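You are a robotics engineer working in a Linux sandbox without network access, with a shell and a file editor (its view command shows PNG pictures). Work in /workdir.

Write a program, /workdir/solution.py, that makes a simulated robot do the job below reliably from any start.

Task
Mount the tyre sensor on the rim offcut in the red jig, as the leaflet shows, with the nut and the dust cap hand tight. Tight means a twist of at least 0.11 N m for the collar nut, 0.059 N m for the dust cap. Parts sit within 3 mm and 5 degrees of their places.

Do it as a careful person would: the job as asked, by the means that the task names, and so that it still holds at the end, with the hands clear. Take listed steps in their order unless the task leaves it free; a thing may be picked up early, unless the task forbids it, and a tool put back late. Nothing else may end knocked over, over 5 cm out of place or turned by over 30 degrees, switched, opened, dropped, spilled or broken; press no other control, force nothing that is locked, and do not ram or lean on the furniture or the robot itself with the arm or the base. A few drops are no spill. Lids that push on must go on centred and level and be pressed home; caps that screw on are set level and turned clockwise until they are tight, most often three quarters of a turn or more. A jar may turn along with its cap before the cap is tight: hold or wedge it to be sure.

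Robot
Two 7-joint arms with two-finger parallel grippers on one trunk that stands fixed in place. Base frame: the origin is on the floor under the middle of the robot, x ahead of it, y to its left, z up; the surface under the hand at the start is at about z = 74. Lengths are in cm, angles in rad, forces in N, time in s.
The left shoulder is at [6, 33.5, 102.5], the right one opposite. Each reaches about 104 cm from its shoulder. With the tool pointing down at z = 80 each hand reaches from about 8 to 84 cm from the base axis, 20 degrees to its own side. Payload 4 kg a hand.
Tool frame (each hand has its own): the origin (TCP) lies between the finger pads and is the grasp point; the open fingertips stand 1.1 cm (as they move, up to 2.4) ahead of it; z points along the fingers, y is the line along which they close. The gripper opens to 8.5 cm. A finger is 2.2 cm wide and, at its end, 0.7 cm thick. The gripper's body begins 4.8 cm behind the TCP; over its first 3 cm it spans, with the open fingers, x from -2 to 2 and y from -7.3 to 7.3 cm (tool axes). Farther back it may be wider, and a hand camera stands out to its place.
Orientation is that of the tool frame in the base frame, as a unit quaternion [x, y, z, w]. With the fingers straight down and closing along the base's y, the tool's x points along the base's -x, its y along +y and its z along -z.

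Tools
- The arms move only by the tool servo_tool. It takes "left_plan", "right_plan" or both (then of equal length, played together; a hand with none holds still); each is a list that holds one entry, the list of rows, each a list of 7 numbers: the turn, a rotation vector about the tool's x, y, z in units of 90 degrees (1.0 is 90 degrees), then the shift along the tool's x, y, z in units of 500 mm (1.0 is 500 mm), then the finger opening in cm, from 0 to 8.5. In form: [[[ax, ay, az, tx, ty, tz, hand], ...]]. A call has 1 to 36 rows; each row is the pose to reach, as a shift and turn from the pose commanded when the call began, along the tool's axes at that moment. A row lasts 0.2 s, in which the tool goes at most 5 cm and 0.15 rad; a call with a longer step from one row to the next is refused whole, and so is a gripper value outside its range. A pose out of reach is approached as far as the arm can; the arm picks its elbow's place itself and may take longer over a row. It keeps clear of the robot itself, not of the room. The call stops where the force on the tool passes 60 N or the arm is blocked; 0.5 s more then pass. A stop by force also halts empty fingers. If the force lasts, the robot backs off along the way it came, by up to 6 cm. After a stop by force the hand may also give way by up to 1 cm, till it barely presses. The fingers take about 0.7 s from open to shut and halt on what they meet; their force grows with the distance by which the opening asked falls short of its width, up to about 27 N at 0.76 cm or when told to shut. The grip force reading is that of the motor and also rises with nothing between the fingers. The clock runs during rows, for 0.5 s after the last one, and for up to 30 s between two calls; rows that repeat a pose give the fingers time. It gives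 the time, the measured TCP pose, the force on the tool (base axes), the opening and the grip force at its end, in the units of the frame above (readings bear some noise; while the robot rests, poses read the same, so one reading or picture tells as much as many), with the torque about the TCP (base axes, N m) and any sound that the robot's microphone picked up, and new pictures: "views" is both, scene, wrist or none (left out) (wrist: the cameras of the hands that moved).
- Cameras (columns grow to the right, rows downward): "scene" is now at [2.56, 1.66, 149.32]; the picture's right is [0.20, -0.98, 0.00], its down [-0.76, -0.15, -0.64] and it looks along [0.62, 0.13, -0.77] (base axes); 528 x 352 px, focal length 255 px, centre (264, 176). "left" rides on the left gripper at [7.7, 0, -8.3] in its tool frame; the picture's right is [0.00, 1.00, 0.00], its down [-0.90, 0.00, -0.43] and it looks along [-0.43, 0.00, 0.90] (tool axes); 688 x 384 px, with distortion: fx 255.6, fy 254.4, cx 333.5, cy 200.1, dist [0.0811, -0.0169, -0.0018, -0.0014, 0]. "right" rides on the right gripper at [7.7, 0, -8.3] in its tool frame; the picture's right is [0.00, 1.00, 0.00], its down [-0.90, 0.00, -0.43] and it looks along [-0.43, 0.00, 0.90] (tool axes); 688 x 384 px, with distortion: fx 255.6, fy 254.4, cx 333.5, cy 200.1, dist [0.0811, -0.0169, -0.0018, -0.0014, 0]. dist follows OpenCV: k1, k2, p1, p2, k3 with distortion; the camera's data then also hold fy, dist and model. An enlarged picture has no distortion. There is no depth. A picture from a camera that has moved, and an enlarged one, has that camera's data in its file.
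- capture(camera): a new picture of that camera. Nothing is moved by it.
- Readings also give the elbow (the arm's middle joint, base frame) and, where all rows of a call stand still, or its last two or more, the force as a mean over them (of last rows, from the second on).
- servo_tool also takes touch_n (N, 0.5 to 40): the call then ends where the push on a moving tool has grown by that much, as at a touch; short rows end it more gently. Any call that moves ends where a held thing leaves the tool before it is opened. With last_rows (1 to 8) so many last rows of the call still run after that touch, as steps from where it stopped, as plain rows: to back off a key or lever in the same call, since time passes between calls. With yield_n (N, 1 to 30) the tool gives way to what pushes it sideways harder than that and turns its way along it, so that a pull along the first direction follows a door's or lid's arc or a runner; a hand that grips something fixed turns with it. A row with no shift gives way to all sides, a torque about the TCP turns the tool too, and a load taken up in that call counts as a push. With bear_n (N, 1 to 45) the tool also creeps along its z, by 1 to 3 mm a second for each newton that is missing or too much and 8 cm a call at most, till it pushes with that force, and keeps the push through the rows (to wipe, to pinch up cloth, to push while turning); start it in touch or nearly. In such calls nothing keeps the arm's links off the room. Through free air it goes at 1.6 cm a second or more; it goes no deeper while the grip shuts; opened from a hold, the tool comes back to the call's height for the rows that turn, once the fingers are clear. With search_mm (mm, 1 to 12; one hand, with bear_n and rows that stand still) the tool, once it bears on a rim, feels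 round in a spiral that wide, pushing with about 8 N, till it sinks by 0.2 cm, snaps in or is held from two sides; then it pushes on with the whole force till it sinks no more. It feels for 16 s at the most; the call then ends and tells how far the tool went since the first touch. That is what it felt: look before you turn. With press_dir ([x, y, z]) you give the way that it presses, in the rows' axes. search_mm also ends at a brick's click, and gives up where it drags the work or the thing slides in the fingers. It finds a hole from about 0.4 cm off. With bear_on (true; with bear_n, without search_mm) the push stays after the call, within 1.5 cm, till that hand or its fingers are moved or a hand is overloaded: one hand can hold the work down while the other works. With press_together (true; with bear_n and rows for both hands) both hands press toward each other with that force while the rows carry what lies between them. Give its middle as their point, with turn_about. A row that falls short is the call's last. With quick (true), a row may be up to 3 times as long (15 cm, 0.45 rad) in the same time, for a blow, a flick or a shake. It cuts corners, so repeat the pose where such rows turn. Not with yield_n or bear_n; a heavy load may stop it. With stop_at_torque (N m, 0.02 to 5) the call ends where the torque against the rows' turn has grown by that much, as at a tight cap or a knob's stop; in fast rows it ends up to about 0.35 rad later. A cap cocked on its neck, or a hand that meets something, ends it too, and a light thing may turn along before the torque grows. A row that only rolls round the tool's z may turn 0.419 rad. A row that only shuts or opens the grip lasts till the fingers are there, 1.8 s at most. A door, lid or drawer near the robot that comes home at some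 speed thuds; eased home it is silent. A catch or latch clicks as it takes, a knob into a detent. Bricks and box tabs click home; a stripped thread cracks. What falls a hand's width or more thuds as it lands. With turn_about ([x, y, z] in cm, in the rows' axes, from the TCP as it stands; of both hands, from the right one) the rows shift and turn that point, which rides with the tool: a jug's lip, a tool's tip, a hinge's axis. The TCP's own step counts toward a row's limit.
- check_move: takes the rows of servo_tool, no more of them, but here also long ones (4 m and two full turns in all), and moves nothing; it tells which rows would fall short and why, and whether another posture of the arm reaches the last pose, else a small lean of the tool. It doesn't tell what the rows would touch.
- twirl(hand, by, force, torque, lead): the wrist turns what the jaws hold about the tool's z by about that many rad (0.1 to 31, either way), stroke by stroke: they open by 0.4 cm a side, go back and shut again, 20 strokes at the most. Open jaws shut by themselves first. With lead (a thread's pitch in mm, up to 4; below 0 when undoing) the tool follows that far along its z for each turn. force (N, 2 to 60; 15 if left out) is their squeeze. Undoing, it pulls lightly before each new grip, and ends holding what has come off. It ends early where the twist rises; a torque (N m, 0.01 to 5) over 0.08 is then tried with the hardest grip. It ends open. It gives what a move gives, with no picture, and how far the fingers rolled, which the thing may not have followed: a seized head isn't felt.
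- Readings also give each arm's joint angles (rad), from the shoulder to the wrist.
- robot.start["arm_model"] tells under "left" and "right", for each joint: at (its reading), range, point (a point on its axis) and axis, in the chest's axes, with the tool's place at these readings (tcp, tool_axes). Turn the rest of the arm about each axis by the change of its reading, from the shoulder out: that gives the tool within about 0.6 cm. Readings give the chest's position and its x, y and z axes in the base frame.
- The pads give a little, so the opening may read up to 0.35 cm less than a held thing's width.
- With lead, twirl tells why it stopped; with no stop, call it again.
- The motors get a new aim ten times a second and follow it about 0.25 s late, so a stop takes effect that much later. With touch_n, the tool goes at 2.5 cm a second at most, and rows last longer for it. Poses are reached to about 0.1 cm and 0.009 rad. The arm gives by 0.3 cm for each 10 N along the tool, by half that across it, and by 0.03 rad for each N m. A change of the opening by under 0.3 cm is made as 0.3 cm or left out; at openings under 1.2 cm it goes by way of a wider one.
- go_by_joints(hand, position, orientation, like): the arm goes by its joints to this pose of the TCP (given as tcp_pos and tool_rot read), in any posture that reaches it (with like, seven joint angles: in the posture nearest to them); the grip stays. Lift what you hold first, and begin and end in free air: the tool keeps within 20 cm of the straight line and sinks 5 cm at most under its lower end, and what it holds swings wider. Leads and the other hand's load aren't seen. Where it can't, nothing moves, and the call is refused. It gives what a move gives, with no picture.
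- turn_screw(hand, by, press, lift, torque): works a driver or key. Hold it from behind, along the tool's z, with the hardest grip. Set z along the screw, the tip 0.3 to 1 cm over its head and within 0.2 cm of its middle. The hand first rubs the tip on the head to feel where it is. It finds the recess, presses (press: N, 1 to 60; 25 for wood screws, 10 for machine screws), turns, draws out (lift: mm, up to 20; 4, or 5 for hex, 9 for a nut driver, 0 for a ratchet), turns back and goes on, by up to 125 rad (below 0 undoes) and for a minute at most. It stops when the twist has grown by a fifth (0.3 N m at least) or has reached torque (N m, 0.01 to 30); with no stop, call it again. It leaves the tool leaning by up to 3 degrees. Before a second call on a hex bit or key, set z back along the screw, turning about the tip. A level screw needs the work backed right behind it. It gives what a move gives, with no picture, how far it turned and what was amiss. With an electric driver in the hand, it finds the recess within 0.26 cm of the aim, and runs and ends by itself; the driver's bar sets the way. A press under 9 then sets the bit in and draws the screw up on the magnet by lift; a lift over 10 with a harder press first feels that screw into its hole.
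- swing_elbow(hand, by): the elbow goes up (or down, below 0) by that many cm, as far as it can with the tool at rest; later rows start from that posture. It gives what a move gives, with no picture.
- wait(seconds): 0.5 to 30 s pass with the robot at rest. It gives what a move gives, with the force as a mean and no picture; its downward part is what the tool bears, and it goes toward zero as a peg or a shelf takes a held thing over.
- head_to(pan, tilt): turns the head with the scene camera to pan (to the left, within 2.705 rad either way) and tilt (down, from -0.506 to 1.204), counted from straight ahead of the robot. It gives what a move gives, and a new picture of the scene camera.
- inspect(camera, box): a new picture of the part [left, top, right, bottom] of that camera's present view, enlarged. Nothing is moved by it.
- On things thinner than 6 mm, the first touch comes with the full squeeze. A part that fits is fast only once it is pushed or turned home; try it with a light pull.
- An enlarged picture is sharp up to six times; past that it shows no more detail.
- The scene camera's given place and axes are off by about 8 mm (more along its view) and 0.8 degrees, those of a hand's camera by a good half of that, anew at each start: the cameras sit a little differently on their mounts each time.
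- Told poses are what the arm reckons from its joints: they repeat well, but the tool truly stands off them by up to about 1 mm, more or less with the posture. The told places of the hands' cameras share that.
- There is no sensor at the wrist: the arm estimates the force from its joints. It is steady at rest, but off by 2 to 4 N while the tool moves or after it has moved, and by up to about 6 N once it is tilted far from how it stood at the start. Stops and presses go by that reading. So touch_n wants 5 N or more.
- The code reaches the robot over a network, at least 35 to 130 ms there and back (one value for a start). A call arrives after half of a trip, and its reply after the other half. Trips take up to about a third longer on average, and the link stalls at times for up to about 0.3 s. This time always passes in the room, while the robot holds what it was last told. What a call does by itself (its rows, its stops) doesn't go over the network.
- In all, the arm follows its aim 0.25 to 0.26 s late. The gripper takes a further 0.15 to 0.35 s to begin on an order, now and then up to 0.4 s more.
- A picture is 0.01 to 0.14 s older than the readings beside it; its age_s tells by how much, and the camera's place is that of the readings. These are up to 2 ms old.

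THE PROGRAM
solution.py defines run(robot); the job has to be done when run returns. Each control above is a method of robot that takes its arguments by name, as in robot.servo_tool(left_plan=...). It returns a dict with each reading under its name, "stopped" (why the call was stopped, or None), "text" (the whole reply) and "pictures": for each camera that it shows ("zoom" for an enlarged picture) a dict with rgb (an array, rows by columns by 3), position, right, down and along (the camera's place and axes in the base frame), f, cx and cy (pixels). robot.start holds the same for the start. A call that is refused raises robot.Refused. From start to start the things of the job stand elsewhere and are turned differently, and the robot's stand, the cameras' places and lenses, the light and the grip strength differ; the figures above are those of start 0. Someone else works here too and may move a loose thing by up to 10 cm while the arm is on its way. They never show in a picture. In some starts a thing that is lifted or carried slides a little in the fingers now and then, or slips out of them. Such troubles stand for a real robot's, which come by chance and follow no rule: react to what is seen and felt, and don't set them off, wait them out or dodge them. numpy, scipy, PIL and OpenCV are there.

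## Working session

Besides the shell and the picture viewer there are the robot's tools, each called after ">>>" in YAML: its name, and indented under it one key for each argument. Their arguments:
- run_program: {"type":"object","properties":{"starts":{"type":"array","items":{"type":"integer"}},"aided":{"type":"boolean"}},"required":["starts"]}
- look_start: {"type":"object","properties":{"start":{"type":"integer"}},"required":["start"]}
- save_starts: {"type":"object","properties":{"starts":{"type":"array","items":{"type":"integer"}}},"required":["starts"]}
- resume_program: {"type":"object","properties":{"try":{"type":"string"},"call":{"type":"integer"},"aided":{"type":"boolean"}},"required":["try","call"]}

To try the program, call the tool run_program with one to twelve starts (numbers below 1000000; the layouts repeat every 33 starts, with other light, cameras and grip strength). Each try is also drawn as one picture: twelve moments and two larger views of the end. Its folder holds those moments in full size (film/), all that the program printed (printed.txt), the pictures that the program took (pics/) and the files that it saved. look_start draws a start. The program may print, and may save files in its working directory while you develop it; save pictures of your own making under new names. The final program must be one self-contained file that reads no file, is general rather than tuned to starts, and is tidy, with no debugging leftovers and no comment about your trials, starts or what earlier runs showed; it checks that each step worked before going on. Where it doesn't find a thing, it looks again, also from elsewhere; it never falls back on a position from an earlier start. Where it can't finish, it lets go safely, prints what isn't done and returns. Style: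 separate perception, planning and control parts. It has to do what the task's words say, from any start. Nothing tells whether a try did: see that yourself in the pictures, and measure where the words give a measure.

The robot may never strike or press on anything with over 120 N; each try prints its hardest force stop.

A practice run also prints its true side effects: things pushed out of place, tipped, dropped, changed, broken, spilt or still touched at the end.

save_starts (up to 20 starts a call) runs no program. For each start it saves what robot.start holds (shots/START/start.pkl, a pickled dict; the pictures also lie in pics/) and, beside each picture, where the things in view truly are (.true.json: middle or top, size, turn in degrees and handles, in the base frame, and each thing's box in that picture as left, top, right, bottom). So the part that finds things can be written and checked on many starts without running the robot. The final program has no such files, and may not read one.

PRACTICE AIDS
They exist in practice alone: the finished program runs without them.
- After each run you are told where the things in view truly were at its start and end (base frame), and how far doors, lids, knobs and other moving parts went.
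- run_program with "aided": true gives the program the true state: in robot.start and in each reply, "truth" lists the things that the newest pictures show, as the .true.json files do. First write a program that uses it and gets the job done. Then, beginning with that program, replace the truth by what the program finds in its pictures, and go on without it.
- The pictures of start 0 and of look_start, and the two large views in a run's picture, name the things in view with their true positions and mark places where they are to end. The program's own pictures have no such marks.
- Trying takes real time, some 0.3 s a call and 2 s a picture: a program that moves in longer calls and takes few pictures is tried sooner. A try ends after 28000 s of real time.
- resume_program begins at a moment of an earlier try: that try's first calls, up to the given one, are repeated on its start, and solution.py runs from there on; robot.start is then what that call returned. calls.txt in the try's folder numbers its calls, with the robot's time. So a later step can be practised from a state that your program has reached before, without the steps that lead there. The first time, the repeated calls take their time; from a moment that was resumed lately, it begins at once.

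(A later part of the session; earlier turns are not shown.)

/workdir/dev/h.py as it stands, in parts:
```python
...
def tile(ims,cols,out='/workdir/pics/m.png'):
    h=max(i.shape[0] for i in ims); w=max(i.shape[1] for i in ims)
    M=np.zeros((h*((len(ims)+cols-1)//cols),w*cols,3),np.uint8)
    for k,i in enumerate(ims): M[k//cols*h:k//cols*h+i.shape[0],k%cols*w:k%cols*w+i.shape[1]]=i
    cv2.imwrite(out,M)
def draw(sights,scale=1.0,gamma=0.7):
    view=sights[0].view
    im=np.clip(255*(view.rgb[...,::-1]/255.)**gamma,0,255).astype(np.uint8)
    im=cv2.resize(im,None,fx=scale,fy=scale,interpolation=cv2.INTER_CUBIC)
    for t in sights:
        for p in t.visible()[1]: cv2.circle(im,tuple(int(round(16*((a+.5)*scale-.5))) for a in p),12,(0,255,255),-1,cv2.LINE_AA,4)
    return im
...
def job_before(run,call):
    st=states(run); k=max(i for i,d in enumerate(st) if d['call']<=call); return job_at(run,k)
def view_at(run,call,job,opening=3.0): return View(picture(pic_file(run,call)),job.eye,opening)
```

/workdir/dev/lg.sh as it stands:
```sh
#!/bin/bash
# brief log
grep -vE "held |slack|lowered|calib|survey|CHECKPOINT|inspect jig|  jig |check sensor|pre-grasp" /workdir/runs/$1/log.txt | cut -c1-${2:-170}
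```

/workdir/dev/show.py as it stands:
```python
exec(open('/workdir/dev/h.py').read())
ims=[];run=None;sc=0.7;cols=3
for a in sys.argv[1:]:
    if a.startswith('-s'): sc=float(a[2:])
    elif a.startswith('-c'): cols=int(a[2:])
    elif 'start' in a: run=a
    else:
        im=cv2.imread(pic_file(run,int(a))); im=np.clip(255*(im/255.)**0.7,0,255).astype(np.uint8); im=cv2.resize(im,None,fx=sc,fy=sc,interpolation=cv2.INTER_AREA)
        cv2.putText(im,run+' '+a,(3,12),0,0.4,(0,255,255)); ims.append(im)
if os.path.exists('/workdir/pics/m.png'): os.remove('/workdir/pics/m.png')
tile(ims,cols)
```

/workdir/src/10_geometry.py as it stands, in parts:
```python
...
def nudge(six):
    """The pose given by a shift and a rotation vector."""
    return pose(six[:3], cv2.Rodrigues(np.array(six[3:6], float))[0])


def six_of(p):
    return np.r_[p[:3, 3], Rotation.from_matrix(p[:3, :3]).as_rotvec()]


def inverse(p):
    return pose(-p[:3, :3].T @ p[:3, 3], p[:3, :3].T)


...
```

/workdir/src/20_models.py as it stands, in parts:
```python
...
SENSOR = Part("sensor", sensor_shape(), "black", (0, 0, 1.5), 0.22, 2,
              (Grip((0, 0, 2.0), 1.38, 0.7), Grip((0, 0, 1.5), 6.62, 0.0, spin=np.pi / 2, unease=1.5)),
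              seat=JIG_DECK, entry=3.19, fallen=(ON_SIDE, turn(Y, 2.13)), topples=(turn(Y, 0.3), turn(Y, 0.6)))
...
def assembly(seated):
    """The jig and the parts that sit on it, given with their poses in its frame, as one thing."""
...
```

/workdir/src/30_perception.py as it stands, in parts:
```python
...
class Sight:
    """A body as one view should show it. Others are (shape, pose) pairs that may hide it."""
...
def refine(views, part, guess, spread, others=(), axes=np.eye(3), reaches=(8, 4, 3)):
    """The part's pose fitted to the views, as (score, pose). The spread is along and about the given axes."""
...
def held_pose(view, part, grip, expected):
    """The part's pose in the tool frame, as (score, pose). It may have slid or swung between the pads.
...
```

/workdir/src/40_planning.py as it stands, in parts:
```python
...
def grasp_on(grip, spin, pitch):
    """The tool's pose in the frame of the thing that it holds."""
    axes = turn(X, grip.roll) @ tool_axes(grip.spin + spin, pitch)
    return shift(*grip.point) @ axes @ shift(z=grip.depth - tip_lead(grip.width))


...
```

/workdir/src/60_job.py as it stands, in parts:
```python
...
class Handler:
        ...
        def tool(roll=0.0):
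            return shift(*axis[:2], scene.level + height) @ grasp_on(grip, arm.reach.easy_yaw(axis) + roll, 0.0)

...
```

>>> run_program:
  starts: [49,50,51,52,53,54,36,38,42,45,66,67]

```text
start 49: the program ran to its end; ended at 601 s after 184 calls; force stops 0; side effects: none; picture: runs/044_start49/film.png
truly, at the start (base frame, cm): valve jig middle [68.8, 11.9, 78.3], turned 96.0 degrees; upright tyre sensor middle [65.0, 34.0, 78.7], turned -90.0 degrees; wheel rim offcut middle [75.9, 36.0, 76.9], turned -90.0 degrees; collar nut middle [68.0, -9.0, 76.4], turned -90.0 degrees; dust cap middle [53.0, 4.0, 75.9], turned -47.0 degrees; blue parts board middle [68.0, 14.0, 75.1], turned -90.0 degrees
truly, at the end (base frame, cm): valve jig middle [68.8, 11.9, 78.3], turned 96.0 degrees; upright tyre sensor middle [68.8, 12.0, 80.5], turned -85.0 degrees; sealing grommet middle [68.8, 12.0, 80.5], turned -131.0 degrees; wheel rim offcut middle [68.4, 11.9, 81.4], turned 95.0 degrees; collar nut middle [68.8, 12.0, 81.8], turned -91.0 degrees; dust cap middle [68.8, 12.0, 83.9], turned -24.0 degrees; blue parts board middle [68.0, 14.0, 75.1], turned -90.0 degrees; valve mount leaflet middle [94.9, 25.5, 87.3], turned -90.0 degrees

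start 50: the program ran to its end; ended at 578 s after 188 calls; force stops 0; side effects: none; picture: runs/044_start50/film.png
truly, at the start (base frame, cm): valve jig middle [60.0, 11.9, 78.3], turned 87.0 degrees; upright tyre sensor middle [60.0, 29.0, 78.7], turned -90.0 degrees; sealing grommet middle [68.0, -7.0, 76.3], turned -90.0 degrees; wheel rim offcut middle [70.9, 31.0, 76.9], turned -90.0 degrees; collar nut middle [63.0, -14.0, 76.4], turned -90.0 degrees; dust cap middle [53.3, 14.0, 75.9], turned 140.0 degrees; blue parts board middle [63.0, 9.0, 75.1], turned -90.0 degrees
truly, at the end (base frame, cm): valve jig middle [60.0, 11.9, 78.3], turned 87.0 degrees; upright tyre sensor middle [60.0, 11.9, 80.5], turned -94.0 degrees; sealing grommet middle [60.0, 11.9, 80.5], turned -137.0 degrees; wheel rim offcut middle [59.6, 11.9, 81.4], turned 87.0 degrees; collar nut middle [60.0, 11.9, 81.8], turned -98.0 degrees; dust cap middle [60.0, 11.9, 83.9], turned 106.0 degrees; blue parts board middle [63.0, 9.0, 75.1], turned -90.0 degrees; valve mount leaflet middle [89.8, 9.0, 87.3], turned -90.0 degrees

start 51: the program ran to its end; ended at 573 s after 184 calls; force stops 0; side effects: none; picture: runs/044_start51/film.png
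truly, at the start (base frame, cm): valve jig middle [68.6, 1.9, 78.3], turned 176.0 degrees; upright tyre sensor middle [65.0, 29.0, 78.7], turned -90.0 degrees; sealing grommet middle [73.0, -7.0, 76.3], turned -90.0 degrees; wheel rim offcut middle [75.9, 31.0, 76.9], turned -90.0 degrees; collar nut middle [68.0, -14.0, 76.4], turned -90.0 degrees; dust cap middle [61.8, -14.6, 75.9], turned -73.0 degrees
truly, at the end (base frame, cm): valve jig middle [68.6, 1.9, 78.3], turned 176.0 degrees; upright tyre sensor middle [68.6, 1.9, 80.5], turned -5.0 degrees; sealing grommet middle [68.6, 1.9, 80.5], turned -79.0 degrees; wheel rim offcut middle [68.6, 1.5, 81.4], turned 175.0 degrees; collar nut middle [68.6, 1.9, 81.8], turned -109.0 degrees; dust cap middle [68.6, 1.9, 83.9], turned -63.0 degrees; blue parts board middle [68.0, 9.0, 75.1], turned -90.0 degrees; valve mount leaflet middle [94.8, 9.0, 87.3], turned -90.0 degrees

start 52: the program ran to its end; ended at 1000 s after 407 calls; force stops 0; side effects: none; picture: runs/044_start52/film.png
truly, at the start (base frame, cm): valve jig middle [60.6, -6.4, 78.3], turned 85.0 degrees; upright tyre sensor middle [60.0, 19.0, 78.7], turned -90.0 degrees; sealing grommet middle [68.0, -17.0, 76.3], turned -90.0 degrees; wheel rim offcut middle [70.9, 21.0, 76.9], turned -90.0 degrees; collar nut middle [73.3, -23.3, 76.0], turned -73.0 degrees; dust cap middle [50.0, -3.9, 75.9], turned -50.0 degrees; blue parts board middle [63.0, -1.0, 75.1], turned -90.0 degrees; valve mount leaflet middle [90.1, 2.8, 87.3], turned -90.0 degrees
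truly, at the end (base frame, cm): valve jig middle [60.5, -6.5, 78.3], turned 86.0 degrees; upright tyre sensor middle [60.5, -6.5, 80.5], turned -95.0 degrees; wheel rim offcut middle [60.1, -6.4, 81.4], turned 85.0 degrees; collar nut middle [60.5, -6.5, 81.8], turned -98.0 degrees; dust cap middle [60.5, -6.5, 83.9], turned -27.0 degrees; blue parts board middle [63.0, -1.0, 75.1], turned -90.0 degrees; valve mount leaflet middle [90.1, 2.8, 87.3], turned -90.0 degrees

start 53: the program ran to its end; ended at 622 s after 199 calls; force stops 0; side effects: none; picture: runs/044_start53/film.png
truly, at the start (base frame, cm): valve jig middle [69.9, 11.0, 78.3], turned -85.0 degrees; upright tyre sensor middle [60.0, 29.0, 78.7], turned -90.0 degrees; sealing grommet middle [68.0, -7.0, 76.3], turned -90.0 degrees; wheel rim offcut middle [70.9, 31.0, 76.9], turned -90.0 degrees; collar nut middle [74.1, -14.6, 76.0], turned 3.0 degrees; dust cap middle [56.9, 23.8, 75.9], turned -8.0 degrees; blue parts board middle [63.0, 9.0, 75.1], turned -90.0 degrees
truly, at the end (base frame, cm): valve jig middle [69.9, 11.1, 78.3], turned -85.0 degrees; upright tyre sensor middle [69.9, 11.1, 80.5], turned -86.0 degrees; sealing grommet middle [69.9, 11.1, 80.5], turned -83.0 degrees; wheel rim offcut middle [70.3, 11.1, 81.4], turned -86.0 degrees; collar nut middle [69.9, 11.1, 81.8], turned -22.0 degrees; dust cap middle [69.9, 11.1, 83.9], turned -35.0 degrees; blue parts board middle [63.0, 9.0, 75.1], turned -90.0 degrees; valve mount leaflet middle [89.8, 9.0, 87.3], turned -90.0 degrees

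start 54: the program ran to its end; ended at 614 s after 207 calls; force stops 0; side effects: none; picture: runs/044_start54/film.png
truly, at the start (base frame, cm): valve jig middle [66.4, 5.2, 78.3], turned 49.0 degrees; upright tyre sensor middle [60.0, 19.0, 78.7], turned -90.0 degrees; sealing grommet middle [68.0, -17.0, 76.3], turned -90.0 degrees; wheel rim offcut middle [70.9, 21.0, 76.9], turned -90.0 degrees; collar nut middle [63.0, -24.0, 76.4], turned -90.0 degrees; dust cap middle [53.8, -3.3, 75.9], turned 178.0 degrees; blue parts board middle [63.0, -1.0, 75.1], turned -90.0 degrees
truly, at the end (base frame, cm): valve jig middle [66.4, 5.2, 78.3], turned 49.0 degrees; upright tyre sensor middle [66.3, 5.2, 80.5], turned 48.0 degrees; wheel rim offcut middle [66.1, 5.5, 81.4], turned 48.0 degrees; collar nut middle [66.3, 5.2, 81.8], turned -107.0 degrees; dust cap middle [66.3, 5.2, 83.9], turned -151.0 degrees; blue parts board middle [63.0, -1.0, 75.1], turned -90.0 degrees; valve mount leaflet middle [89.8, -1.0, 87.3], turned -90.0 degrees

start 36: the program ran to its end; ended at 586 s after 186 calls; force stops 0; side effects: none; picture: runs/044_start36/film.png
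truly, at the start (base frame, cm): valve jig middle [64.7, 4.3, 78.3], turned -99.0 degrees; upright tyre sensor middle [64.9, 33.8, 78.7], turned -90.0 degrees; sealing grommet middle [73.0, -2.1, 76.3], turned -90.0 degrees; wheel rim offcut middle [75.8, 35.8, 76.9], turned -90.0 degrees; collar nut middle [70.1, -9.0, 76.0], turned -70.0 degrees; dust cap middle [54.4, -3.2, 75.9], turned 162.0 degrees; blue parts board middle [68.0, 13.9, 75.1], turned -90.0 degrees
truly, at the end (base frame, cm): valve jig middle [64.8, 4.4, 78.3], turned -99.0 degrees; upright tyre sensor middle [64.8, 4.4, 80.5], turned -99.0 degrees; sealing grommet middle [64.8, 4.4, 80.5], turned -136.0 degrees; wheel rim offcut middle [65.2, 4.4, 81.4], turned -99.0 degrees; collar nut middle [64.8, 4.4, 81.8], turned -169.0 degrees; dust cap middle [64.8, 4.4, 83.9], turned 169.0 degrees; blue parts board middle [68.0, 13.9, 75.1], turned -90.0 degrees; valve mount leaflet middle [94.8, 14.0, 87.3], turned -90.0 degrees

start 38: the program ran to its end; ended at 611 s after 199 calls; force stops 0; side effects: none; picture: runs/044_start38/film.png
truly, at the start (base frame, cm): valve jig middle [69.2, 10.4, 78.3], turned -55.0 degrees; upright tyre sensor middle [65.0, 34.0, 78.7], turned -90.0 degrees; sealing grommet middle [73.0, -2.0, 76.3], turned -90.0 degrees; wheel rim offcut middle [75.9, 36.0, 76.9], turned -90.0 degrees; collar nut middle [68.0, -9.0, 76.4], turned -90.0 degrees; dust cap middle [52.7, -0.6, 75.9], turned -17.0 degrees; blue parts board middle [68.0, 14.0, 75.1], turned -90.0 degrees
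truly, at the end (base frame, cm): valve jig middle [69.2, 10.4, 78.3], turned -56.0 degrees; upright tyre sensor middle [69.2, 10.4, 80.5], turned -56.0 degrees; sealing grommet middle [69.2, 10.4, 80.5], turned -99.0 degrees; wheel rim offcut middle [69.6, 10.6, 81.4], turned -56.0 degrees; collar nut middle [69.2, 10.4, 81.8], turned -165.0 degrees; dust cap middle [69.2, 10.4, 83.9], turned 2.0 degrees; blue parts board middle [68.0, 14.0, 75.1], turned -90.0 degrees; valve mount leaflet middle [95.1, 15.4, 87.3], turned -91.0 degrees

start 42: the program ran to its end; ended at 616 s after 203 calls; force stops 0; side effects: none; picture: runs/044_start42/film.png
truly, at the start (base frame, cm): valve jig middle [61.5, 12.6, 78.3], turned -119.0 degrees; upright tyre sensor middle [60.0, 29.0, 78.7], turned -90.0 degrees; sealing grommet middle [68.0, -7.0, 76.3], turned -90.0 degrees; wheel rim offcut middle [70.9, 31.0, 76.9], turned -90.0 degrees; collar nut middle [63.0, -14.0, 76.4], turned -90.0 degrees; dust cap middle [54.0, 2.4, 75.9], turned -168.0 degrees; blue parts board middle [63.0, 9.0, 75.1], turned -90.0 degrees
truly, at the end (base frame, cm): valve jig middle [61.5, 12.6, 78.3], turned -119.0 degrees; upright tyre sensor middle [61.5, 12.7, 80.5], turned -119.0 degrees; sealing grommet middle [61.5, 12.7, 80.5], turned -163.0 degrees; wheel rim offcut middle [61.9, 12.5, 81.4], turned -119.0 degrees; collar nut middle [61.5, 12.7, 81.8], turned -99.0 degrees; dust cap middle [61.5, 12.7, 83.9], turned -168.0 degrees; blue parts board middle [63.0, 9.0, 75.1], turned -90.0 degrees; valve mount leaflet middle [89.8, 9.0, 87.3], turned -90.0 degrees

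start 45: the program ran to its end; ended at 637 s after 222 calls; force stops 0; side effects: none; picture: runs/044_start45/film.png
truly, at the start (base frame, cm): valve jig middle [70.3, -0.7, 78.3], turned -113.0 degrees; upright tyre sensor middle [65.0, 19.0, 78.7], turned -90.0 degrees; sealing grommet middle [73.0, -17.0, 76.3], turned -90.0 degrees; wheel rim offcut middle [75.9, 21.0, 76.9], turned -90.0 degrees; collar nut middle [66.0, -23.1, 76.0], turned 83.0 degrees; dust cap middle [62.7, 9.1, 75.9], turned -77.0 degrees
truly, at the end (base frame, cm): valve jig middle [68.5, 0.4, 78.3], turned -112.0 degrees; upright tyre sensor middle [68.5, 0.5, 80.5], turned -112.0 degrees; sealing grommet middle [68.5, 0.5, 80.5], turned -139.0 degrees; wheel rim offcut middle [68.9, 0.3, 81.4], turned -112.0 degrees; collar nut middle [68.5, 0.5, 81.8], turned 14.0 degrees; dust cap middle [68.5, 0.5, 83.9], turned -84.0 degrees; blue parts board middle [68.0, -1.0, 75.1], turned -90.0 degrees; valve mount leaflet middle [94.8, -1.0, 87.3], turned -90.0 degrees

start 66: the program ran to its end; ended at 565 s after 235 calls; force stops 0; side effects: none; picture: runs/044_start66/film.png
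truly, at the start (base frame, cm): valve jig middle [72.2, 14.9, 78.3], turned 95.0 degrees; upright tyre sensor middle [60.0, 29.0, 78.7], turned -90.0 degrees; sealing grommet middle [68.0, -7.0, 76.3], turned -90.0 degrees; wheel rim offcut middle [70.9, 31.0, 76.9], turned -90.0 degrees; collar nut middle [70.8, -13.9, 76.0], turned -67.0 degrees; dust cap middle [49.1, -3.5, 75.9], turned -3.0 degrees; blue parts board middle [63.0, 9.0, 75.1], turned -90.0 degrees
truly, at the end (base frame, cm): valve jig middle [72.2, 14.9, 78.3], turned 95.0 degrees; upright tyre sensor middle [72.2, 14.9, 80.5], turned -85.0 degrees; sealing grommet middle [72.2, 14.9, 80.5], turned -128.0 degrees; wheel rim offcut middle [71.8, 14.9, 81.4], turned 95.0 degrees; collar nut middle [70.4, 1.7, 76.0], turned 56.0 degrees; dust cap middle [49.1, -3.5, 75.9], turned -4.0 degrees; blue parts board middle [63.0, 9.0, 75.1], turned -90.0 degrees; valve mount leaflet middle [89.8, 9.0, 87.3], turned -90.0 degrees
Stopped, as the collar nut is no longer where it was. Not done: tighten the collar nut, tighten the dust cap, put the jig back.

start 67: the program ran to its end; ended at 666 s after 230 calls; force stops 0; side effects: none; picture: runs/044_start67/film.png
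truly, at the start (base frame, cm): valve jig middle [66.2, 7.3, 78.3], turned -18.0 degrees; upright tyre sensor middle [60.0, 24.0, 78.7], turned -90.0 degrees; sealing grommet middle [68.0, -12.0, 76.3], turned -90.0 degrees; wheel rim offcut middle [70.9, 26.0, 76.9], turned -90.0 degrees; collar nut middle [59.3, -10.2, 76.0], turned 140.0 degrees; dust cap middle [50.8, -11.8, 75.9], turned -101.0 degrees; blue parts board middle [63.0, 4.0, 75.1], turned -90.0 degrees
truly, at the end (base frame, cm): valve jig middle [66.2, 7.3, 78.3], turned -18.0 degrees; upright tyre sensor middle [66.2, 7.4, 80.5], turned -19.0 degrees; sealing grommet middle [66.3, 7.4, 80.5], turned -24.0 degrees; wheel rim offcut middle [66.4, 7.7, 81.4], turned -19.0 degrees; collar nut middle [66.2, 7.4, 81.8], turned 78.0 degrees; dust cap middle [66.2, 7.4, 83.9], turned -75.0 degrees; blue parts board middle [63.0, 4.0, 75.1], turned -90.0 degrees; valve mount leaflet middle [89.8, 4.0, 87.3], turned -90.0 degrees
```

```bash
cd /workdir && dev/lg.sh 044_start66 170 | sed -n '/fit the rim/,$p' | head -30; grep pre-grasp runs/044_start66/log.txt; echo; dev/lg.sh 044_start52 170 | grep -v -e "flat " -e placing -e gripped | head -90
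```

```text
101 STEP fit the rim None
105   flat collar nut [(216, 0.84, array([ 70.651, -13.806,   0.014,  -0.001,  -0.004,   0.393]))]
105 taking collar nut 0 [ 70.647 -13.806  75.201   0.      0.      0.393] [ 70.19  -13.455  78.312  -0.182  -0.238   2.488]
109   gripped 1.4 [ 0.006  0.046 -0.023 -0.001  0.001  0.   ] [-1.1  0.2  1.6]
110 placing collar nut 0.8 [71.595 15.314 84.716 -0.194 -0.23   2.445]
111    !! heard: thud
111 TROUBLE Dropped('a part slipped out of the fingers') 0.0 [71.14  6.51 89.72]
117   flat collar nut [(0, 0.0, array([  0.   ,   0.   , -75.201,   0.   ,   0.   ,   0.   ]))]
117   leaning collar nut [(0, 0.0, array([  0.   ,   0.   , -75.201,   0.   ,   0.   ,   0.   ])), (0, -0.27, array([71.975,  9.522, -0.214,  0.   ,  0.   ,  0.15 ]))]
125 candidate collar nut 0.41 [47.779  5.603 76.097  0.117 -2.337 -2.009]
129   flat collar nut [(0, 0.0, array([  0.   ,   0.   , -75.201,   0.   ,   0.   ,   0.   ]))]
129   leaning collar nut [(0, 0.0, array([  0.   ,   0.   , -75.201,   0.   ,   0.   ,   0.   ])), (-80, 0.25, array([47.869,  6.903, -0.199,  0.12 ,  0.012,  0.016]))]
129 candidate collar nut 0.39 [61.389 24.996 76.164  1.291 -1.303 -1.16 ]
133   flat collar nut [(0, 0.0, array([  0.   ,   0.   , -75.201,   0.   ,   0.   ,   0.   ]))]
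133   leaning collar nut [(0, 0.0, array([  0.   ,   0.   , -75.201,   0.   ,   0.   ,   0.   ]))]
137   flat collar nut [(0, 0.0, array([  0.   ,   0.   , -75.201,   0.   ,   0.   ,   0.   ]))]
137   leaning collar nut [(0, 0.0, array([  0.   ,   0.   , -75.201,   0.   ,   0.   ,   0.   ])), (0, -0.3, array([71.304, 12.73 , -2.776,  0.   ,  0.   ,  0.752]))]
145 candidate collar nut 0.56 [71.03   1.273 76.041  0.748 -1.952 -1.68 ]
149   flat collar nut [(65, 0.55, array([70.887,  1.119,  1.019,  0.456, -1.899, -1.493]))]
149   leaning collar nut [(65, 0.55, array([70.887,  1.119,  1.019,  0.456, -1.899, -1.493])), (17, 0.45, array([69.474,  2.581,  0.783,  1.266,  0.749,  0.387]))]
149 taking collar nut 1 [70.887  1.119 76.16   0.762 -1.893 -1.677] [69.609  2.45  78.366 -0.21  -0.202  2.336]
151 TROUBLE Trouble('the collar nut is no longer where it was') 2.8 [69.63  2.43 81.32]
157   flat collar nut [(131, 0.68, array([70.863,  1.137,  0.945,  0.436, -1.883, -1.478]))]
157   leaning collar nut [(132, 0.68, array([70.863,  1.136,  0.945,  0.436, -1.883, -1.478])), (131, 0.68, array([70.863,  1.137,  0.945,  0.436, -1.883, -1.478]))]
157 taking collar nut 1 [70.863  1.136 76.159  0.765 -1.877 -1.68 ] [69.925  2.096 78.472 -0.058 -0.057  2.345]
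159 TROUBLE Trouble('the collar nut is no longer where it was') 2.8 [69.93  2.06 81.5 ]
165   flat collar nut [(131, 0.68, array([70.865,  1.118,  1.007,  0.435, -1.887, -1.479]))]
165   leaning collar nut [(131, 0.68, array([70.865,  1.118,  1.007,  0.435, -1.887, -1.478])), (131, 0.68, array([70.865,  1.118,  1.007,  0.435, -1.887, -1.479]))]
165 taking collar nut 0 [70.865  1.118 76.159  0.764 -1.881 -1.68 ] [69.618  2.399 77.889 -0.203 -0.198  2.342]
167 TROUBLE Trouble('the collar nut is no longer where it was') 2.8 [69.61  2.42 80.87]
 28   pre-grasp 0.8 [-0.038 -0.02   0.007  0.     0.     0.001]
 54   pre-grasp 0.86 [ 0.027  0.009 -0.     0.     0.     0.   ]
 81   pre-grasp 0.83 [ 0.083  0.034  0.002  0.     0.    -0.001]
107   pre-grasp 0.79 [-0.022 -0.029  0.004  0.     0.     0.008]
151   pre-grasp 0.31 [-0.039 -0.001 -0.018  0.     0.002 -0.   ]
159   pre-grasp 0.34 [ 0.024 -0.01  -0.085  0.    -0.015  0.002]
167   pre-grasp 0.31 [-0.011 -0.003 -0.03   0.     0.02  -0.002]
175   pre-grasp 0.37 [ 0.007 -0.006 -0.054  0.    -0.015  0.002]
183   pre-grasp 0.34 [-0.036 -0.002 -0.015  0.    -0.001  0.   ]
191   pre-grasp 0.34 [-0.007 -0.007 -0.064  0.    -0.012  0.001]
199   pre-grasp 0.42 [-0.014 -0.004  0.001  0.    -0.01   0.001]
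208   pre-grasp 0.33 [ 0.031 -0.004 -0.03  -0.    -0.     0.   ]
216   pre-grasp 0.4 [-0.001 -0.004 -0.035  0.     0.022 -0.003]
224   pre-grasp 0.31 [-0.035 -0.005 -0.052  0.    -0.004  0.   ]
232   pre-grasp 0.36 [-0.014 -0.008 -0.072  0.    -0.016  0.002]

  1 STEP move the right arm aside None
 21 STEP find the jig None
 26 taking sensor 0 [60.041 19.036 75.179  0.     0.     1.578] [60.041 19.036 78.928  0.     0.     1.578]
 40   part above its seat by 1.35 [0.14  0.117]
 43   part above its seat by 1.36 [0.17  0.127]
 46   part above its seat by 1.39 [0.16  0.107]
 49   part above its seat by 1.35 [0.11  0.127]
 52   part above its seat by 1.35 [0.17  0.117]
 55   part above its seat by 1.37 [0.13  0.117]
 58   part above its seat by 1.39 [0.13  0.107]
 61   part above its seat by 1.38 [0.11  0.057]
 64   part above its seat by 1.36 [0.11  0.107]
 74   part above its seat by 1.37 [0.137 0.138]
 77   part above its seat by 1.36 [0.177 0.088]
 80   part above its seat by 1.37 [0.107 0.108]
 83   part above its seat by 1.34 [0.077 0.108]
 86   part above its seat by 1.45 [0.207 0.088]
 89   part above its seat by 1.38 [0.097 0.108]
 92   part above its seat by 1.36 [0.127 0.098]
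 95   part above its seat by 1.37 [0.157 0.088]
 98   part above its seat by 1.35 [0.097 0.088]
108   part above its seat by 1.38 [0.131 0.095]
111   part above its seat by 1.37 [0.141 0.125]
114   part above its seat by 1.37 [0.161 0.125]
117   part above its seat by 1.36 [0.121 0.115]
120   part above its seat by 1.33 [0.161 0.085]
123   part above its seat by 1.31 [0.111 0.085]
126   part above its seat by 1.36 [0.161 0.075]
129   part above its seat by 1.35 [0.111 0.075]
132   part above its seat by 1.32 [0.081 0.055]
141   part above its seat by 1.37 [0.172 0.141]
144   part above its seat by 1.37 [0.172 0.121]
147   part above its seat by 1.33 [0.142 0.231]
150   part above its seat by 1.33 [0.072 0.161]
153   part above its seat by 1.35 [0.142 0.121]
156   part above its seat by 1.35 [0.052 0.131]
159   part above its seat by 1.37 [0.152 0.181]
162   part above its seat by 1.34 [0.132 0.091]
165   part above its seat by 1.33 [0.042 0.211]
166 parking sensor [52.     8.5   75.179  0.     0.     2.618] [52.012  8.493 78.915 -0.001 -0.002  2.62 ]
177 taking sensor 0 [52.274  8.973 75.179  0.     0.     2.774] [52.274  8.973 78.928  0.     0.     2.774]
191   part above its seat by 0.08 [-0.021 -0.037]
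199 STEP fit the sensor None
204 taking grommet 0 [ 67.981 -16.993  75.987   0.      0.      0.   ] [ 67.545 -16.557  78.1    -0.212  -0.212   2.357]
217   part above its seat by -0.03 [ 0.014 -0.032]
225   check grommet 0.77 [-0.008 -0.079  4.938  0.017  0.007 -2.356]
225 STEP fit the grommet None
229 taking rim 0 [70.484 20.982 75.956  0.     0.    -1.568] [70.894 20.983 77.704 -0.    -0.     4.715]
236    !! heard: thud
236 TROUBLE Dropped('a part slipped out of the fingers') 0.17 [67.57 16.87 89.85]
242 taking rim 0 [68.709 19.012 76.031 -0.    -0.    -2.039] [69.075 18.827 77.779 -0.     0.     4.245]
257   part above its seat by 1.15 [ 0.033 -0.009]
260   part above its seat by 0.04 [-0.087 -0.069]
268   check rim 0.92 [-0.075 -0.051  5.337 -0.03   0.003  0.001]
268 STEP fit the rim None
272 taking collar nut 0 [ 73.314 -23.285  75.179   0.      0.      0.272] [ 72.528 -22.515  78.037  -0.42   -0.429   2.367]
282 find jig [(0.85, array([60.573, -6.574, 75.218, -0.   , -0.002,  1.495]))]
287 find jig [(0.84, array([60.578, -6.605, 75.249, -0.001, -0.003,  1.495]))]
292 find jig [(0.85, array([60.588, -6.596, 75.241, -0.002, -0.002,  1.495]))]
297 find jig [(0.83, array([60.585, -6.573, 75.21 , -0.002, -0.003,  1.495]))]
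297 parking collar nut [52.     8.5   75.179  0.     0.     0.001] [51.636  9.155 78.019 -0.541 -0.295  2.1  ]
308 taking collar nut 0 [52.216  8.276 75.179  0.     0.     0.001] [52.022  8.611 78.338 -0.173 -0.1    2.095]
322   part above its seat by 0.02 [-0.049  0.036]
327   twirl None [-0.065  0.076  0.167]
329   twirl None [-0.081  0.183  0.097]
331   twirl None [-0.102  0.043  0.107]
333   twirl the twist at the wrist rose to the torque asked for [ 0.027  0.065 -0.003]
338   snug [1.51, 1.39, 1.44, 1.56]
346   check collar nut 0.79 [ 0.048  0.017  5.758 -0.009 -0.005 -1.627]
346   check rim 0.91 [ 0.032  0.025  5.331 -0.024  0.002 -0.006]
346 STEP tighten the collar nut None
351 taking dust cap 0 [50.    -3.9   75.179  0.     0.     0.   ] [49.858 -3.758 78.068 -0.071 -0.071  2.356]
353 TROUBLE Trouble('the dust cap is no longer where it was') 2.83 [49.81 -3.7  81.02]
359   leaning dust cap [(0, 0.0, array([  0.   ,   0.   , -75.179,   0.   ,   0.   ,   0.   ]))]
367 candidate dust cap 0.92 [ 49.319 -11.125  75.198  -0.006  -0.      0.   ]
372 taking dust cap 0 [ 49.233 -11.015  75.179   0.      0.      0.   ] [ 49.133 -10.842  78.068  -0.087  -0.05    2.094]
386   part above its seat by -0.02 [-0.018 -0.06 ]
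391   twirl None [-0.03   0.042  0.148]
393   twirl the twist at the wrist rose to the torque asked for [-0.025 -0.008  0.008]
398   snug [1.27, 1.27, 1.27, 1.27]
406   check dust cap 0.89 [ 0.058  0.049  7.973  0.002 -0.004 -1.047]
406   check rim 0.9 [ 0.026  0.042  5.321 -0.021  0.001 -0.011]
406 STEP tighten the dust cap None
406 STEP put the jig back None
```

```bash
cd /workdir && sed -n '/taking sensor/,/^ 77/p' runs/044_start52/log.txt | cut -c1-170 | head -75; sed -n '/^272/,/^297/p' runs/044_start52/log.txt | cut -c1-170 | head -50
```

```text
 26 taking sensor 0 [60.041 19.036 75.179  0.     0.     1.578] [60.041 19.036 78.928  0.     0.     1.578]
 28   pre-grasp 0.82 [ 0.008  0.004  0.005  0.     0.    -0.002]
 29   lowered -0.03 [-1.5 -1.6  1.1]
 30   gripped 1.44 [ 0.014  0.007  0.012 -0.     0.003 -0.002] [-1.4 -1.2  1.2]
 31 placing sensor 0.07 [60.654 -6.368 80.715 -0.003  0.     1.496]
 33     held 0.33 0.33 [-0.001  0.087 -0.001] [ 0.005  0.    -0.006]
 33     held 0.4 0.37 [-0.423  0.094 -0.181] [ 0.018 -0.004 -0.001]
 34   jig 0.86 [0.023 0.02  0.001 0.    0.    0.   ]
 35       slack 7 [-0.137 -0.174  0.105  0.004 -0.002 -0.001] [ 2.2 -1.7  0.5] 
 36     held 0.36 0.36 [-0.002  0.099 -0.002] [ 0.004  0.    -0.004]
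 36     held 0.38 0.36 [-0.175  0.103 -0.026] [-0.001 -0.011 -0.   ]
 37   jig 0.78 [-0.032 -0.017  0.005  0.     0.    -0.   ]
 38       slack 3 [-0.16  -0.159  0.095  0.003 -0.003 -0.001] [ 2.3 -0.9  0.6] 
 39       slack 9 [-0.123 -0.151 -1.855  0.006 -0.006  0.001] [0.4 1.  1.6] stopped in row 5 (left hand): the force on the tool changed by as much
 40       slack 8 [-0.122 -0.131 -1.855  0.01  -0.005  0.001] [0.7 0.7 2.4] stopped in row 4 (left hand): the force on the tool changed by as much
 40   lowered 1.85 [0.7 0.7 2.4]
 40   part above its seat by 1.35 [0.14  0.117]
 41       slack 5 [-0.26  -0.169  0.149 -0.007  0.002 -0.001] [ 3.3  2.9 -2.2] 
 42       slack 9 [-0.244 -0.159 -1.886 -0.001  0.001 -0.001] [-0.1  0.1 -0.1] stopped in row 4 (left hand): the force on the tool changed by as much
 43       slack 8 [-0.234 -0.16  -1.865 -0.001 -0.001 -0.001] [-0.6 -0.5  0.3] stopped in row 3 (left hand): the force on the tool changed by as much
 43   lowered 1.86 [-0.6 -0.5  0.3]
 43   part above its seat by 1.36 [0.17  0.127]
 44       slack 5 [-0.037 -0.13  -0.03   0.002  0.001 -0.001] [ 2.  -0.4 -0.5] 
 45       slack 9 [-0.023 -0.151 -1.895  0.002  0.001 -0.001] [ 2.  -0.7  1.5] stopped in row 5 (left hand): the force on the tool changed by as much
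 46       slack 8 [-0.013 -0.152 -1.895  0.002  0.001 -0.001] [ 2.  -0.8  1.8] stopped in row 4 (left hand): the force on the tool changed by as much
 46   lowered 1.89 [ 2.  -0.8  1.8]
 46   part above its seat by 1.39 [0.16  0.107]
 47       slack 5 [-0.142 -0.16   0.19   0.009 -0.    -0.001] [ 4.8 -0.8 -2.9] 
 48       slack 9 [-0.13  -0.21  -1.855  0.01  -0.002 -0.001] [-0.4 -1.   1.2] stopped in row 4 (left hand): the force on the tool changed by as much
 49       slack 8 [-0.13  -0.2   -1.855  0.013 -0.002 -0.002] [-1.3 -1.5  1. ] stopped in row 4 (left hand): the force on the tool changed by as much
 49   lowered 1.85 [-1.3 -1.5  1. ]
 49   part above its seat by 1.35 [0.11  0.127]
 50       slack 5 [-0.119 -0.062 -0.01  -0.007  0.002 -0.001] [1.5 0.3 0.1] 
 51       slack 9 [-0.124 -0.061 -1.855 -0.006  0.    -0.001] [1.7 0.9 1.2] stopped in row 5 (left hand): the force on the tool changed by as much
 52       slack 8 [-0.124 -0.061 -1.855 -0.004 -0.001 -0.001] [1.3 1.  0.8] stopped in row 3 (left hand): the force on the tool changed by as much
 52   lowered 1.85 [1.3 1.  0.8]
 52   part above its seat by 1.35 [0.17  0.117]
 53       slack 6 [-0.197 -0.202  0.049  0.004 -0.002 -0.002] [ 4.6  2.9 -1.6] 
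 54       slack 9 [-0.201 -0.201 -1.875  0.004  0.001 -0.002] [0.2 0.4 0.2] stopped in row 4 (left hand): the force on the tool changed by as much
 55       slack 8 [-0.201 -0.201 -1.875  0.004  0.001 -0.002] [ 0.2 -0.1  0.2] stopped in row 3 (left hand): the force on the tool changed by as much
 55   lowered 1.87 [ 0.2 -0.1  0.2]
 55   part above its seat by 1.37 [0.13  0.117]
 57       slack 9 [-0.032 -0.052 -1.895  0.    -0.    -0.001] [-0.7  0.   0.4] stopped in row 5 (left hand): the force on the tool changed by as much
 58       slack 8 [-0.031 -0.042 -1.895  0.    -0.    -0.001] [-0.8 -0.1  0.2] stopped in row 3 (left hand): the force on the tool changed by as much
 58   lowered 1.89 [-0.8 -0.1  0.2]
 58   part above its seat by 1.39 [0.13  0.107]
 59       slack 5 [-0.157 -0.055 -0.03  -0.    -0.006 -0.002] [ 0.3  3.  -1.4] 
 60       slack 9 [-0.14  -0.025 -1.895  0.001 -0.007 -0.002] [0.5 1.8 0.3] stopped in row 4 (left hand): the force on the tool changed by as much
 61       slack 8 [-0.14  -0.025 -1.885 -0.    -0.006 -0.002] [0.5 1.6 0.4] stopped in row 3 (left hand): the force on the tool changed by as much
 61   lowered 1.88 [0.5 1.6 0.4]
 61   part above its seat by 1.38 [0.11  0.057]
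 62       slack 5 [-0.015 -0.183  0.04   0.006 -0.003  0.001] [ 2.2  2.3 -2.6] 
 63       slack 9 [-0.02  -0.192 -1.875  0.007 -0.002 -0.001] [0.6 0.2 0.3] stopped in row 4 (left hand): the force on the tool changed by as much
 64       slack 8 [-0.03  -0.182 -1.865  0.007  0.001 -0.001] [ 0.1 -1.1  1.3] stopped in row 4 (left hand): the force on the tool changed by as much
 64   lowered 1.86 [ 0.1 -1.1  1.3]
 64   part above its seat by 1.36 [0.11  0.107]
 65 placing sensor 0.07 [60.65  -6.377 80.715 -0.003  0.     1.496]
 67     held 0.34 0.34 [0.001 0.095 0.001] [ 0.006 -0.    -0.006]
 67     held 0.38 0.36 [-0.087  0.092 -0.035] [ 0.02   0.045 -0.005]
 68   jig 0.86 [-0.035  0.047 -0.     0.     0.     0.001]
 69       slack 7 [-0.181 -0.156  0.015  0.006  0.003 -0.001] [ 2.1 -0.6 -0.4] 
 70     held 0.36 0.36 [-0.002  0.102 -0.001] [ 0.006  0.    -0.006]
 70     held 0.38 0.36 [-0.141  0.107 -0.154] [-0.016  0.038  0.001]
 71   jig 0.79 [ 0.002 -0.022  0.001  0.     0.     0.   ]
 72       slack 3 [-0.178 -0.134  0.015  0.004  0.001  0.   ] [ 2.2 -0.1  0.1] 
 73       slack 9 [-0.121 -0.108 -1.865  0.008 -0.006  0.002] [1.  0.6 1.5] stopped in row 5 (left hand): the force on the tool changed by as much
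 74       slack 8 [-0.142 -0.127 -1.875  0.006 -0.     0.002] [1.6 0.3 0.3] stopped in row 4 (left hand): the force on the tool changed by as much
 74   lowered 1.87 [1.6 0.3 0.3]
 74   part above its seat by 1.37 [0.137 0.138]
 75       slack 6 [-0.28  -0.159  0.139 -0.003 -0.008 -0.001] [ 4.8  3.4 -3.4] 
 76       slack 9 [-0.265 -0.16  -1.926 -0.002 -0.007  0.002] [ 1.1  0.1 -1.1] stopped in row 4 (left hand): the force on the tool changed by as much
 77       slack 8 [-0.265 -0.17  -1.866 -0.    -0.006  0.   ] [0.1 0.6 0.2] stopped in row 3 (left hand): the force on the tool changed by as much
177 taking sensor 0 [52.274  8.973 75.179  0.     0.     2.774] [52.274  8.973 78.928  0.     0.     2.774]
179   pre-grasp 0.75 [-0.015 -0.023  0.     0.     0.    -0.008]
180   lowered 0.03 [ 0.  -1.3  0.3]
272   flat collar nut [(218, 0.85, array([ 73.321, -23.279,   0.015,   0.005,  -0.008,   0.272]))]
272 taking collar nut 0 [ 73.314 -23.285  75.179   0.      0.      0.272] [ 72.528 -22.515  78.037  -0.42   -0.429   2.367]
274   pre-grasp 0.81 [-0.022  0.018  0.007  0.     0.     0.015]
275   lowered -0.05 [-1.9 -1.4  0.8]
276   gripped 1.39 [-0.023  0.01   0.025  0.    -0.001  0.002] [-1.9 -1.6  1. ]
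277 placing collar nut 0.84 [59.512 -6.146 84.383 -0.197 -0.565  2.804]
279     held 0.73 0.73 [-0.052  0.007 -0.04 ] [ 0.002  0.    -0.001]
279     held 0.73 0.73 [-0.052  0.006 -0.045] [ 0.007  0.001 -0.001]
280   jig 0.35 [-0.007  0.023 -0.002  0.     0.    -0.002]
282 find jig [(0.85, array([60.573, -6.574, 75.218, -0.   , -0.002,  1.495]))]
282 placing collar nut 0.84 [59.624 -6.223 84.38  -0.2   -0.564  2.8  ]
284     held 0.71 0.71 [-0.001 -0.001 -0.001] [ 0.002 -0.    -0.001]
284     held 0.75 0.73 [-0.027  0.002  0.011] [ 0.    -0.022  0.001]
285   jig 0.4 [ 0.058  0.087 -0.002  0.     0.    -0.   ]
287 find jig [(0.84, array([60.578, -6.605, 75.249, -0.001, -0.003,  1.495]))]
287 placing collar nut 0.84 [59.632 -6.251 84.379 -0.202 -0.563  2.799]
289     held 0.44 0.44 [-0.034  0.028 -0.026] [ 0.001 -0.    -0.   ]
289     held 0.8 0.78 [-0.057  0.001 -0.125] [-0.002  0.01   0.001]
290   jig 0.41 [ 0.104  0.091 -0.001  0.     0.    -0.001]
292 find jig [(0.85, array([60.588, -6.596, 75.241, -0.002, -0.002,  1.495]))]
292 placing collar nut 0.82 [59.765 -6.29  84.317 -0.197 -0.555  2.801]
294     held 0.41 0.41 [0.01  0.028 0.008] [0.001 0.    0.   ]
294     held 0.82 0.78 [-0.222 -0.022 -0.026] [ 0.013 -0.028  0.012]
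295   jig 0.42 [ 0.089  0.091 -0.002  0.     0.    -0.   ]
297 find jig [(0.83, array([60.585, -6.573, 75.21 , -0.002, -0.003,  1.495]))]
```

```bash
cd /workdir && awk '{print $1}' runs/044_start52/pics.txt | tr '\n' ' '; python3 dev/show.py 044_start66 147 149 151 044_start52 28 33 34 37 38 68 -s0.6 -c3
```

```text
4 5 6 7 8 9 10 12 14 16 19 21 24 26 28 33 34 36 37 67 68 70 71 101 102 104 105 135 136 138 139 168 175 177 179 184 185 187 188 195 196 198 199 201 203 204 206 211 212 214 215 221 222 224 225 227 229 232 240 242 244 250 251 254 264 265 267 268 270 272 274 279 280 282 284 285 287 289 290 292 294 295 297 299 306 308 310 315 316 318 319 342 343 345 346 348 350 351 353 357 359 361 362 363 364 365 366 367 369 371 372 374 379 380 382 383 402 403 405 406 Traceback (most recent call last):
  File "/workdir/dev/show.py", line 8, in <module>
    im=cv2.imread(pic_file(run,int(a))); im=np.clip(255*(im/255.)**0.7,0,255).astype(np.uint8); im=cv2.resize(im,None,fx=sc,fy=sc,interpolation=cv2.INTER_AREA)
                  ~~~~~~~~^^^^^^^^^^^^
  File "<string>", line 30, in pic_file
ValueError: 38 is not in list
```

```bash
cd /workdir && python3 dev/show.py 044_start66 147 149 151 044_start52 28 33 36 37 280 295 -s0.66 -c3
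```

```text
(no output)
```

View /workdir/pics/m.png

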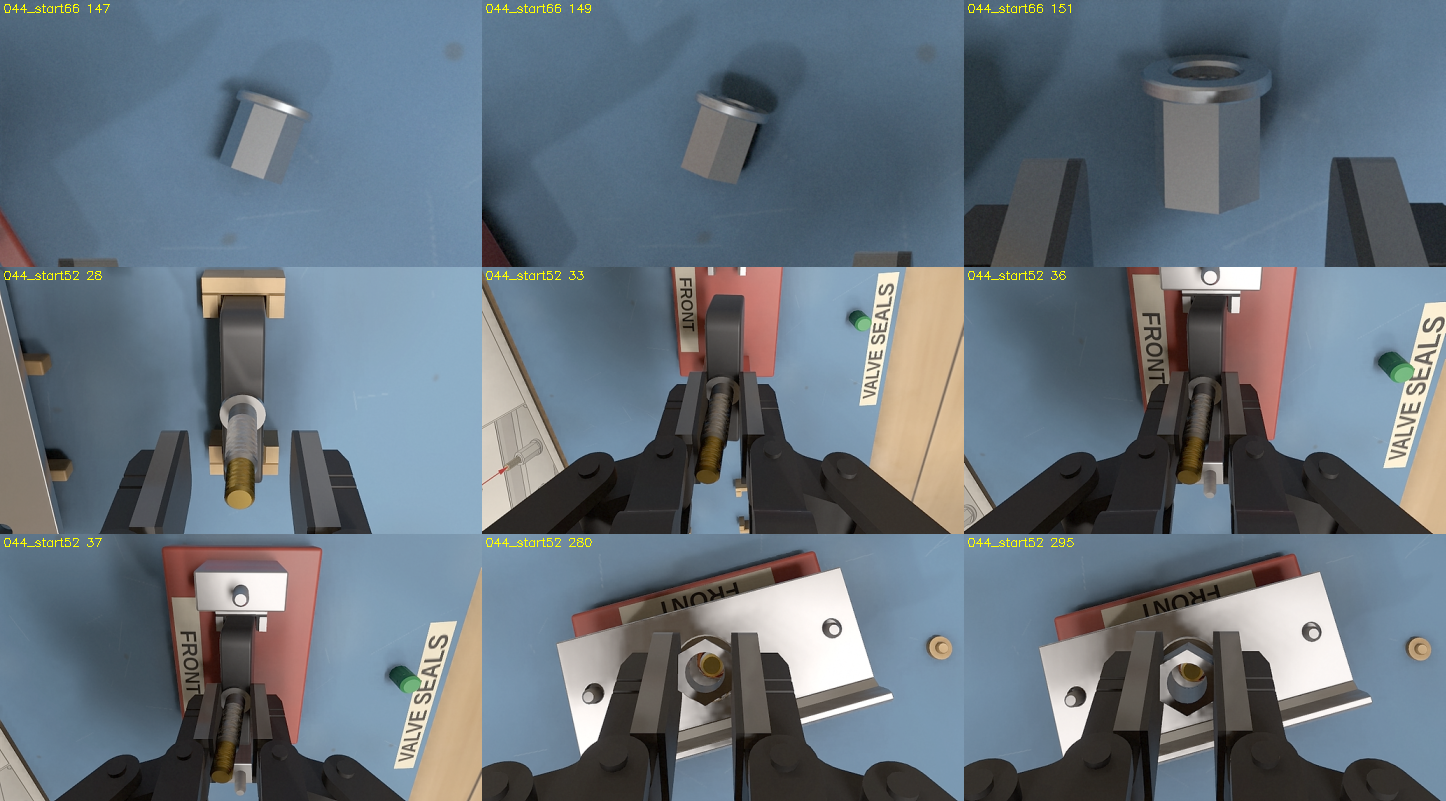

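```bash
cd /workdir && grep -e calib runs/044_start52/log.txt | cut -c1-150; cat > dev/q9.py <<'E'
exec(open('/workdir/dev/h.py').read())
run='044_start52'; ims=[]
job=job_before(run,28); sc=job.scene
v=view_at(run,28,job,2.78); pl=nudge(np.array([60.041,19.036,75.179,0,0,1.578]))
s,seen=refine([v],SENSOR,pl,(0.15,0.15,0.01,0,0,0.03),(),reaches=(12,6,3)); print(s)
ims.append(draw([Sight(v,SENSOR.shape,seen,(v.hand,)),Sight(v,*v.hand)]))
held=inverse(grasp_on(SENSOR.grips[0],0,0))
for c in (33,36):
    v=view_at(run,c,job,1.44)
    s,h=held_pose(v,SENSOR,SENSOR.grips[0],held); print(s,six_of(h@inverse(held)))
    for sp in ((0.1,0.1,0.1,0.05,0.05,0.05),(0.3,0.3,0.3,0.15,0.15,0.15)):
        s2,p2=refine([v],SENSOR,v.tool@held,sp,(),v.tool[:3,:3],(20,10,5,3)); print(s2,six_of(inverse(v.tool)@p2@inverse(held)))
    ims.append(draw([Sight(v,SENSOR.shape,v.tool@held,(v.hand,)),Sight(v,*v.hand)]))
job=job_before(run,280); sc=job.scene
v=view_at(run,280,job,1.39); th=assembly(sc.seated)
s,j=refine([v],th,sc.jig,(0.2,0.2,0.01,0,0,0.02),(),reaches=(12,6,3)); print(s)
ims.append(draw([Sight(v,th.shape,j,(v.hand,))]))
tile(ims,2)
E
rm -f pics/m.png; OMP_NUM_THREADS=1 timeout 570 python3 -u dev/q9.py
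```

```text
 12 calib view [0.83]
 14 calib view [0.81]
 16 calib view [0.65]
 19 calib view [0.76]
 21 calib view [0.82]
 21 calibrated 0.78 [ 0.29  -0.094  0.421  0.002  0.001 -0.002] [60.655 -6.355 75.179  0.     0.     1.494]
0.8213680386543274
    held 0.32 0.32 [-0.    0.09 -0.  ] [ 0.  0. -0.]
    held 0.4 0.36 [-0.2   0.09 -0.02] [ 0.01 -0.02  0.  ]
0.39719828963279724 [-0.16  0.12 -0.02  0.01 -0.02  0.  ]
0.3439667820930481 [ 0.16  0.14  0.07  0.02 -0.12  0.  ]
0.31769904494285583 [ 1.48  0.1  -1.54  0.   -0.51 -0.05]
    held 0.36 0.36 [-0.    0.09 -0.  ] [ 0.  0. -0.]
    held 0.4 0.37 [0.01 0.12 0.09] [ 0.01  0.06 -0.01]
0.35548698902130127 [-0.   0.1 -0.   0.   0.  -0. ]
0.33966848254203796 [ 0.12 -0.08  0.05 -0.1  -0.03 -0.03]
0.3390575349330902 [ 0.02 -0.05  0.18 -0.09 -0.11 -0.03]
0.4139706790447235
```

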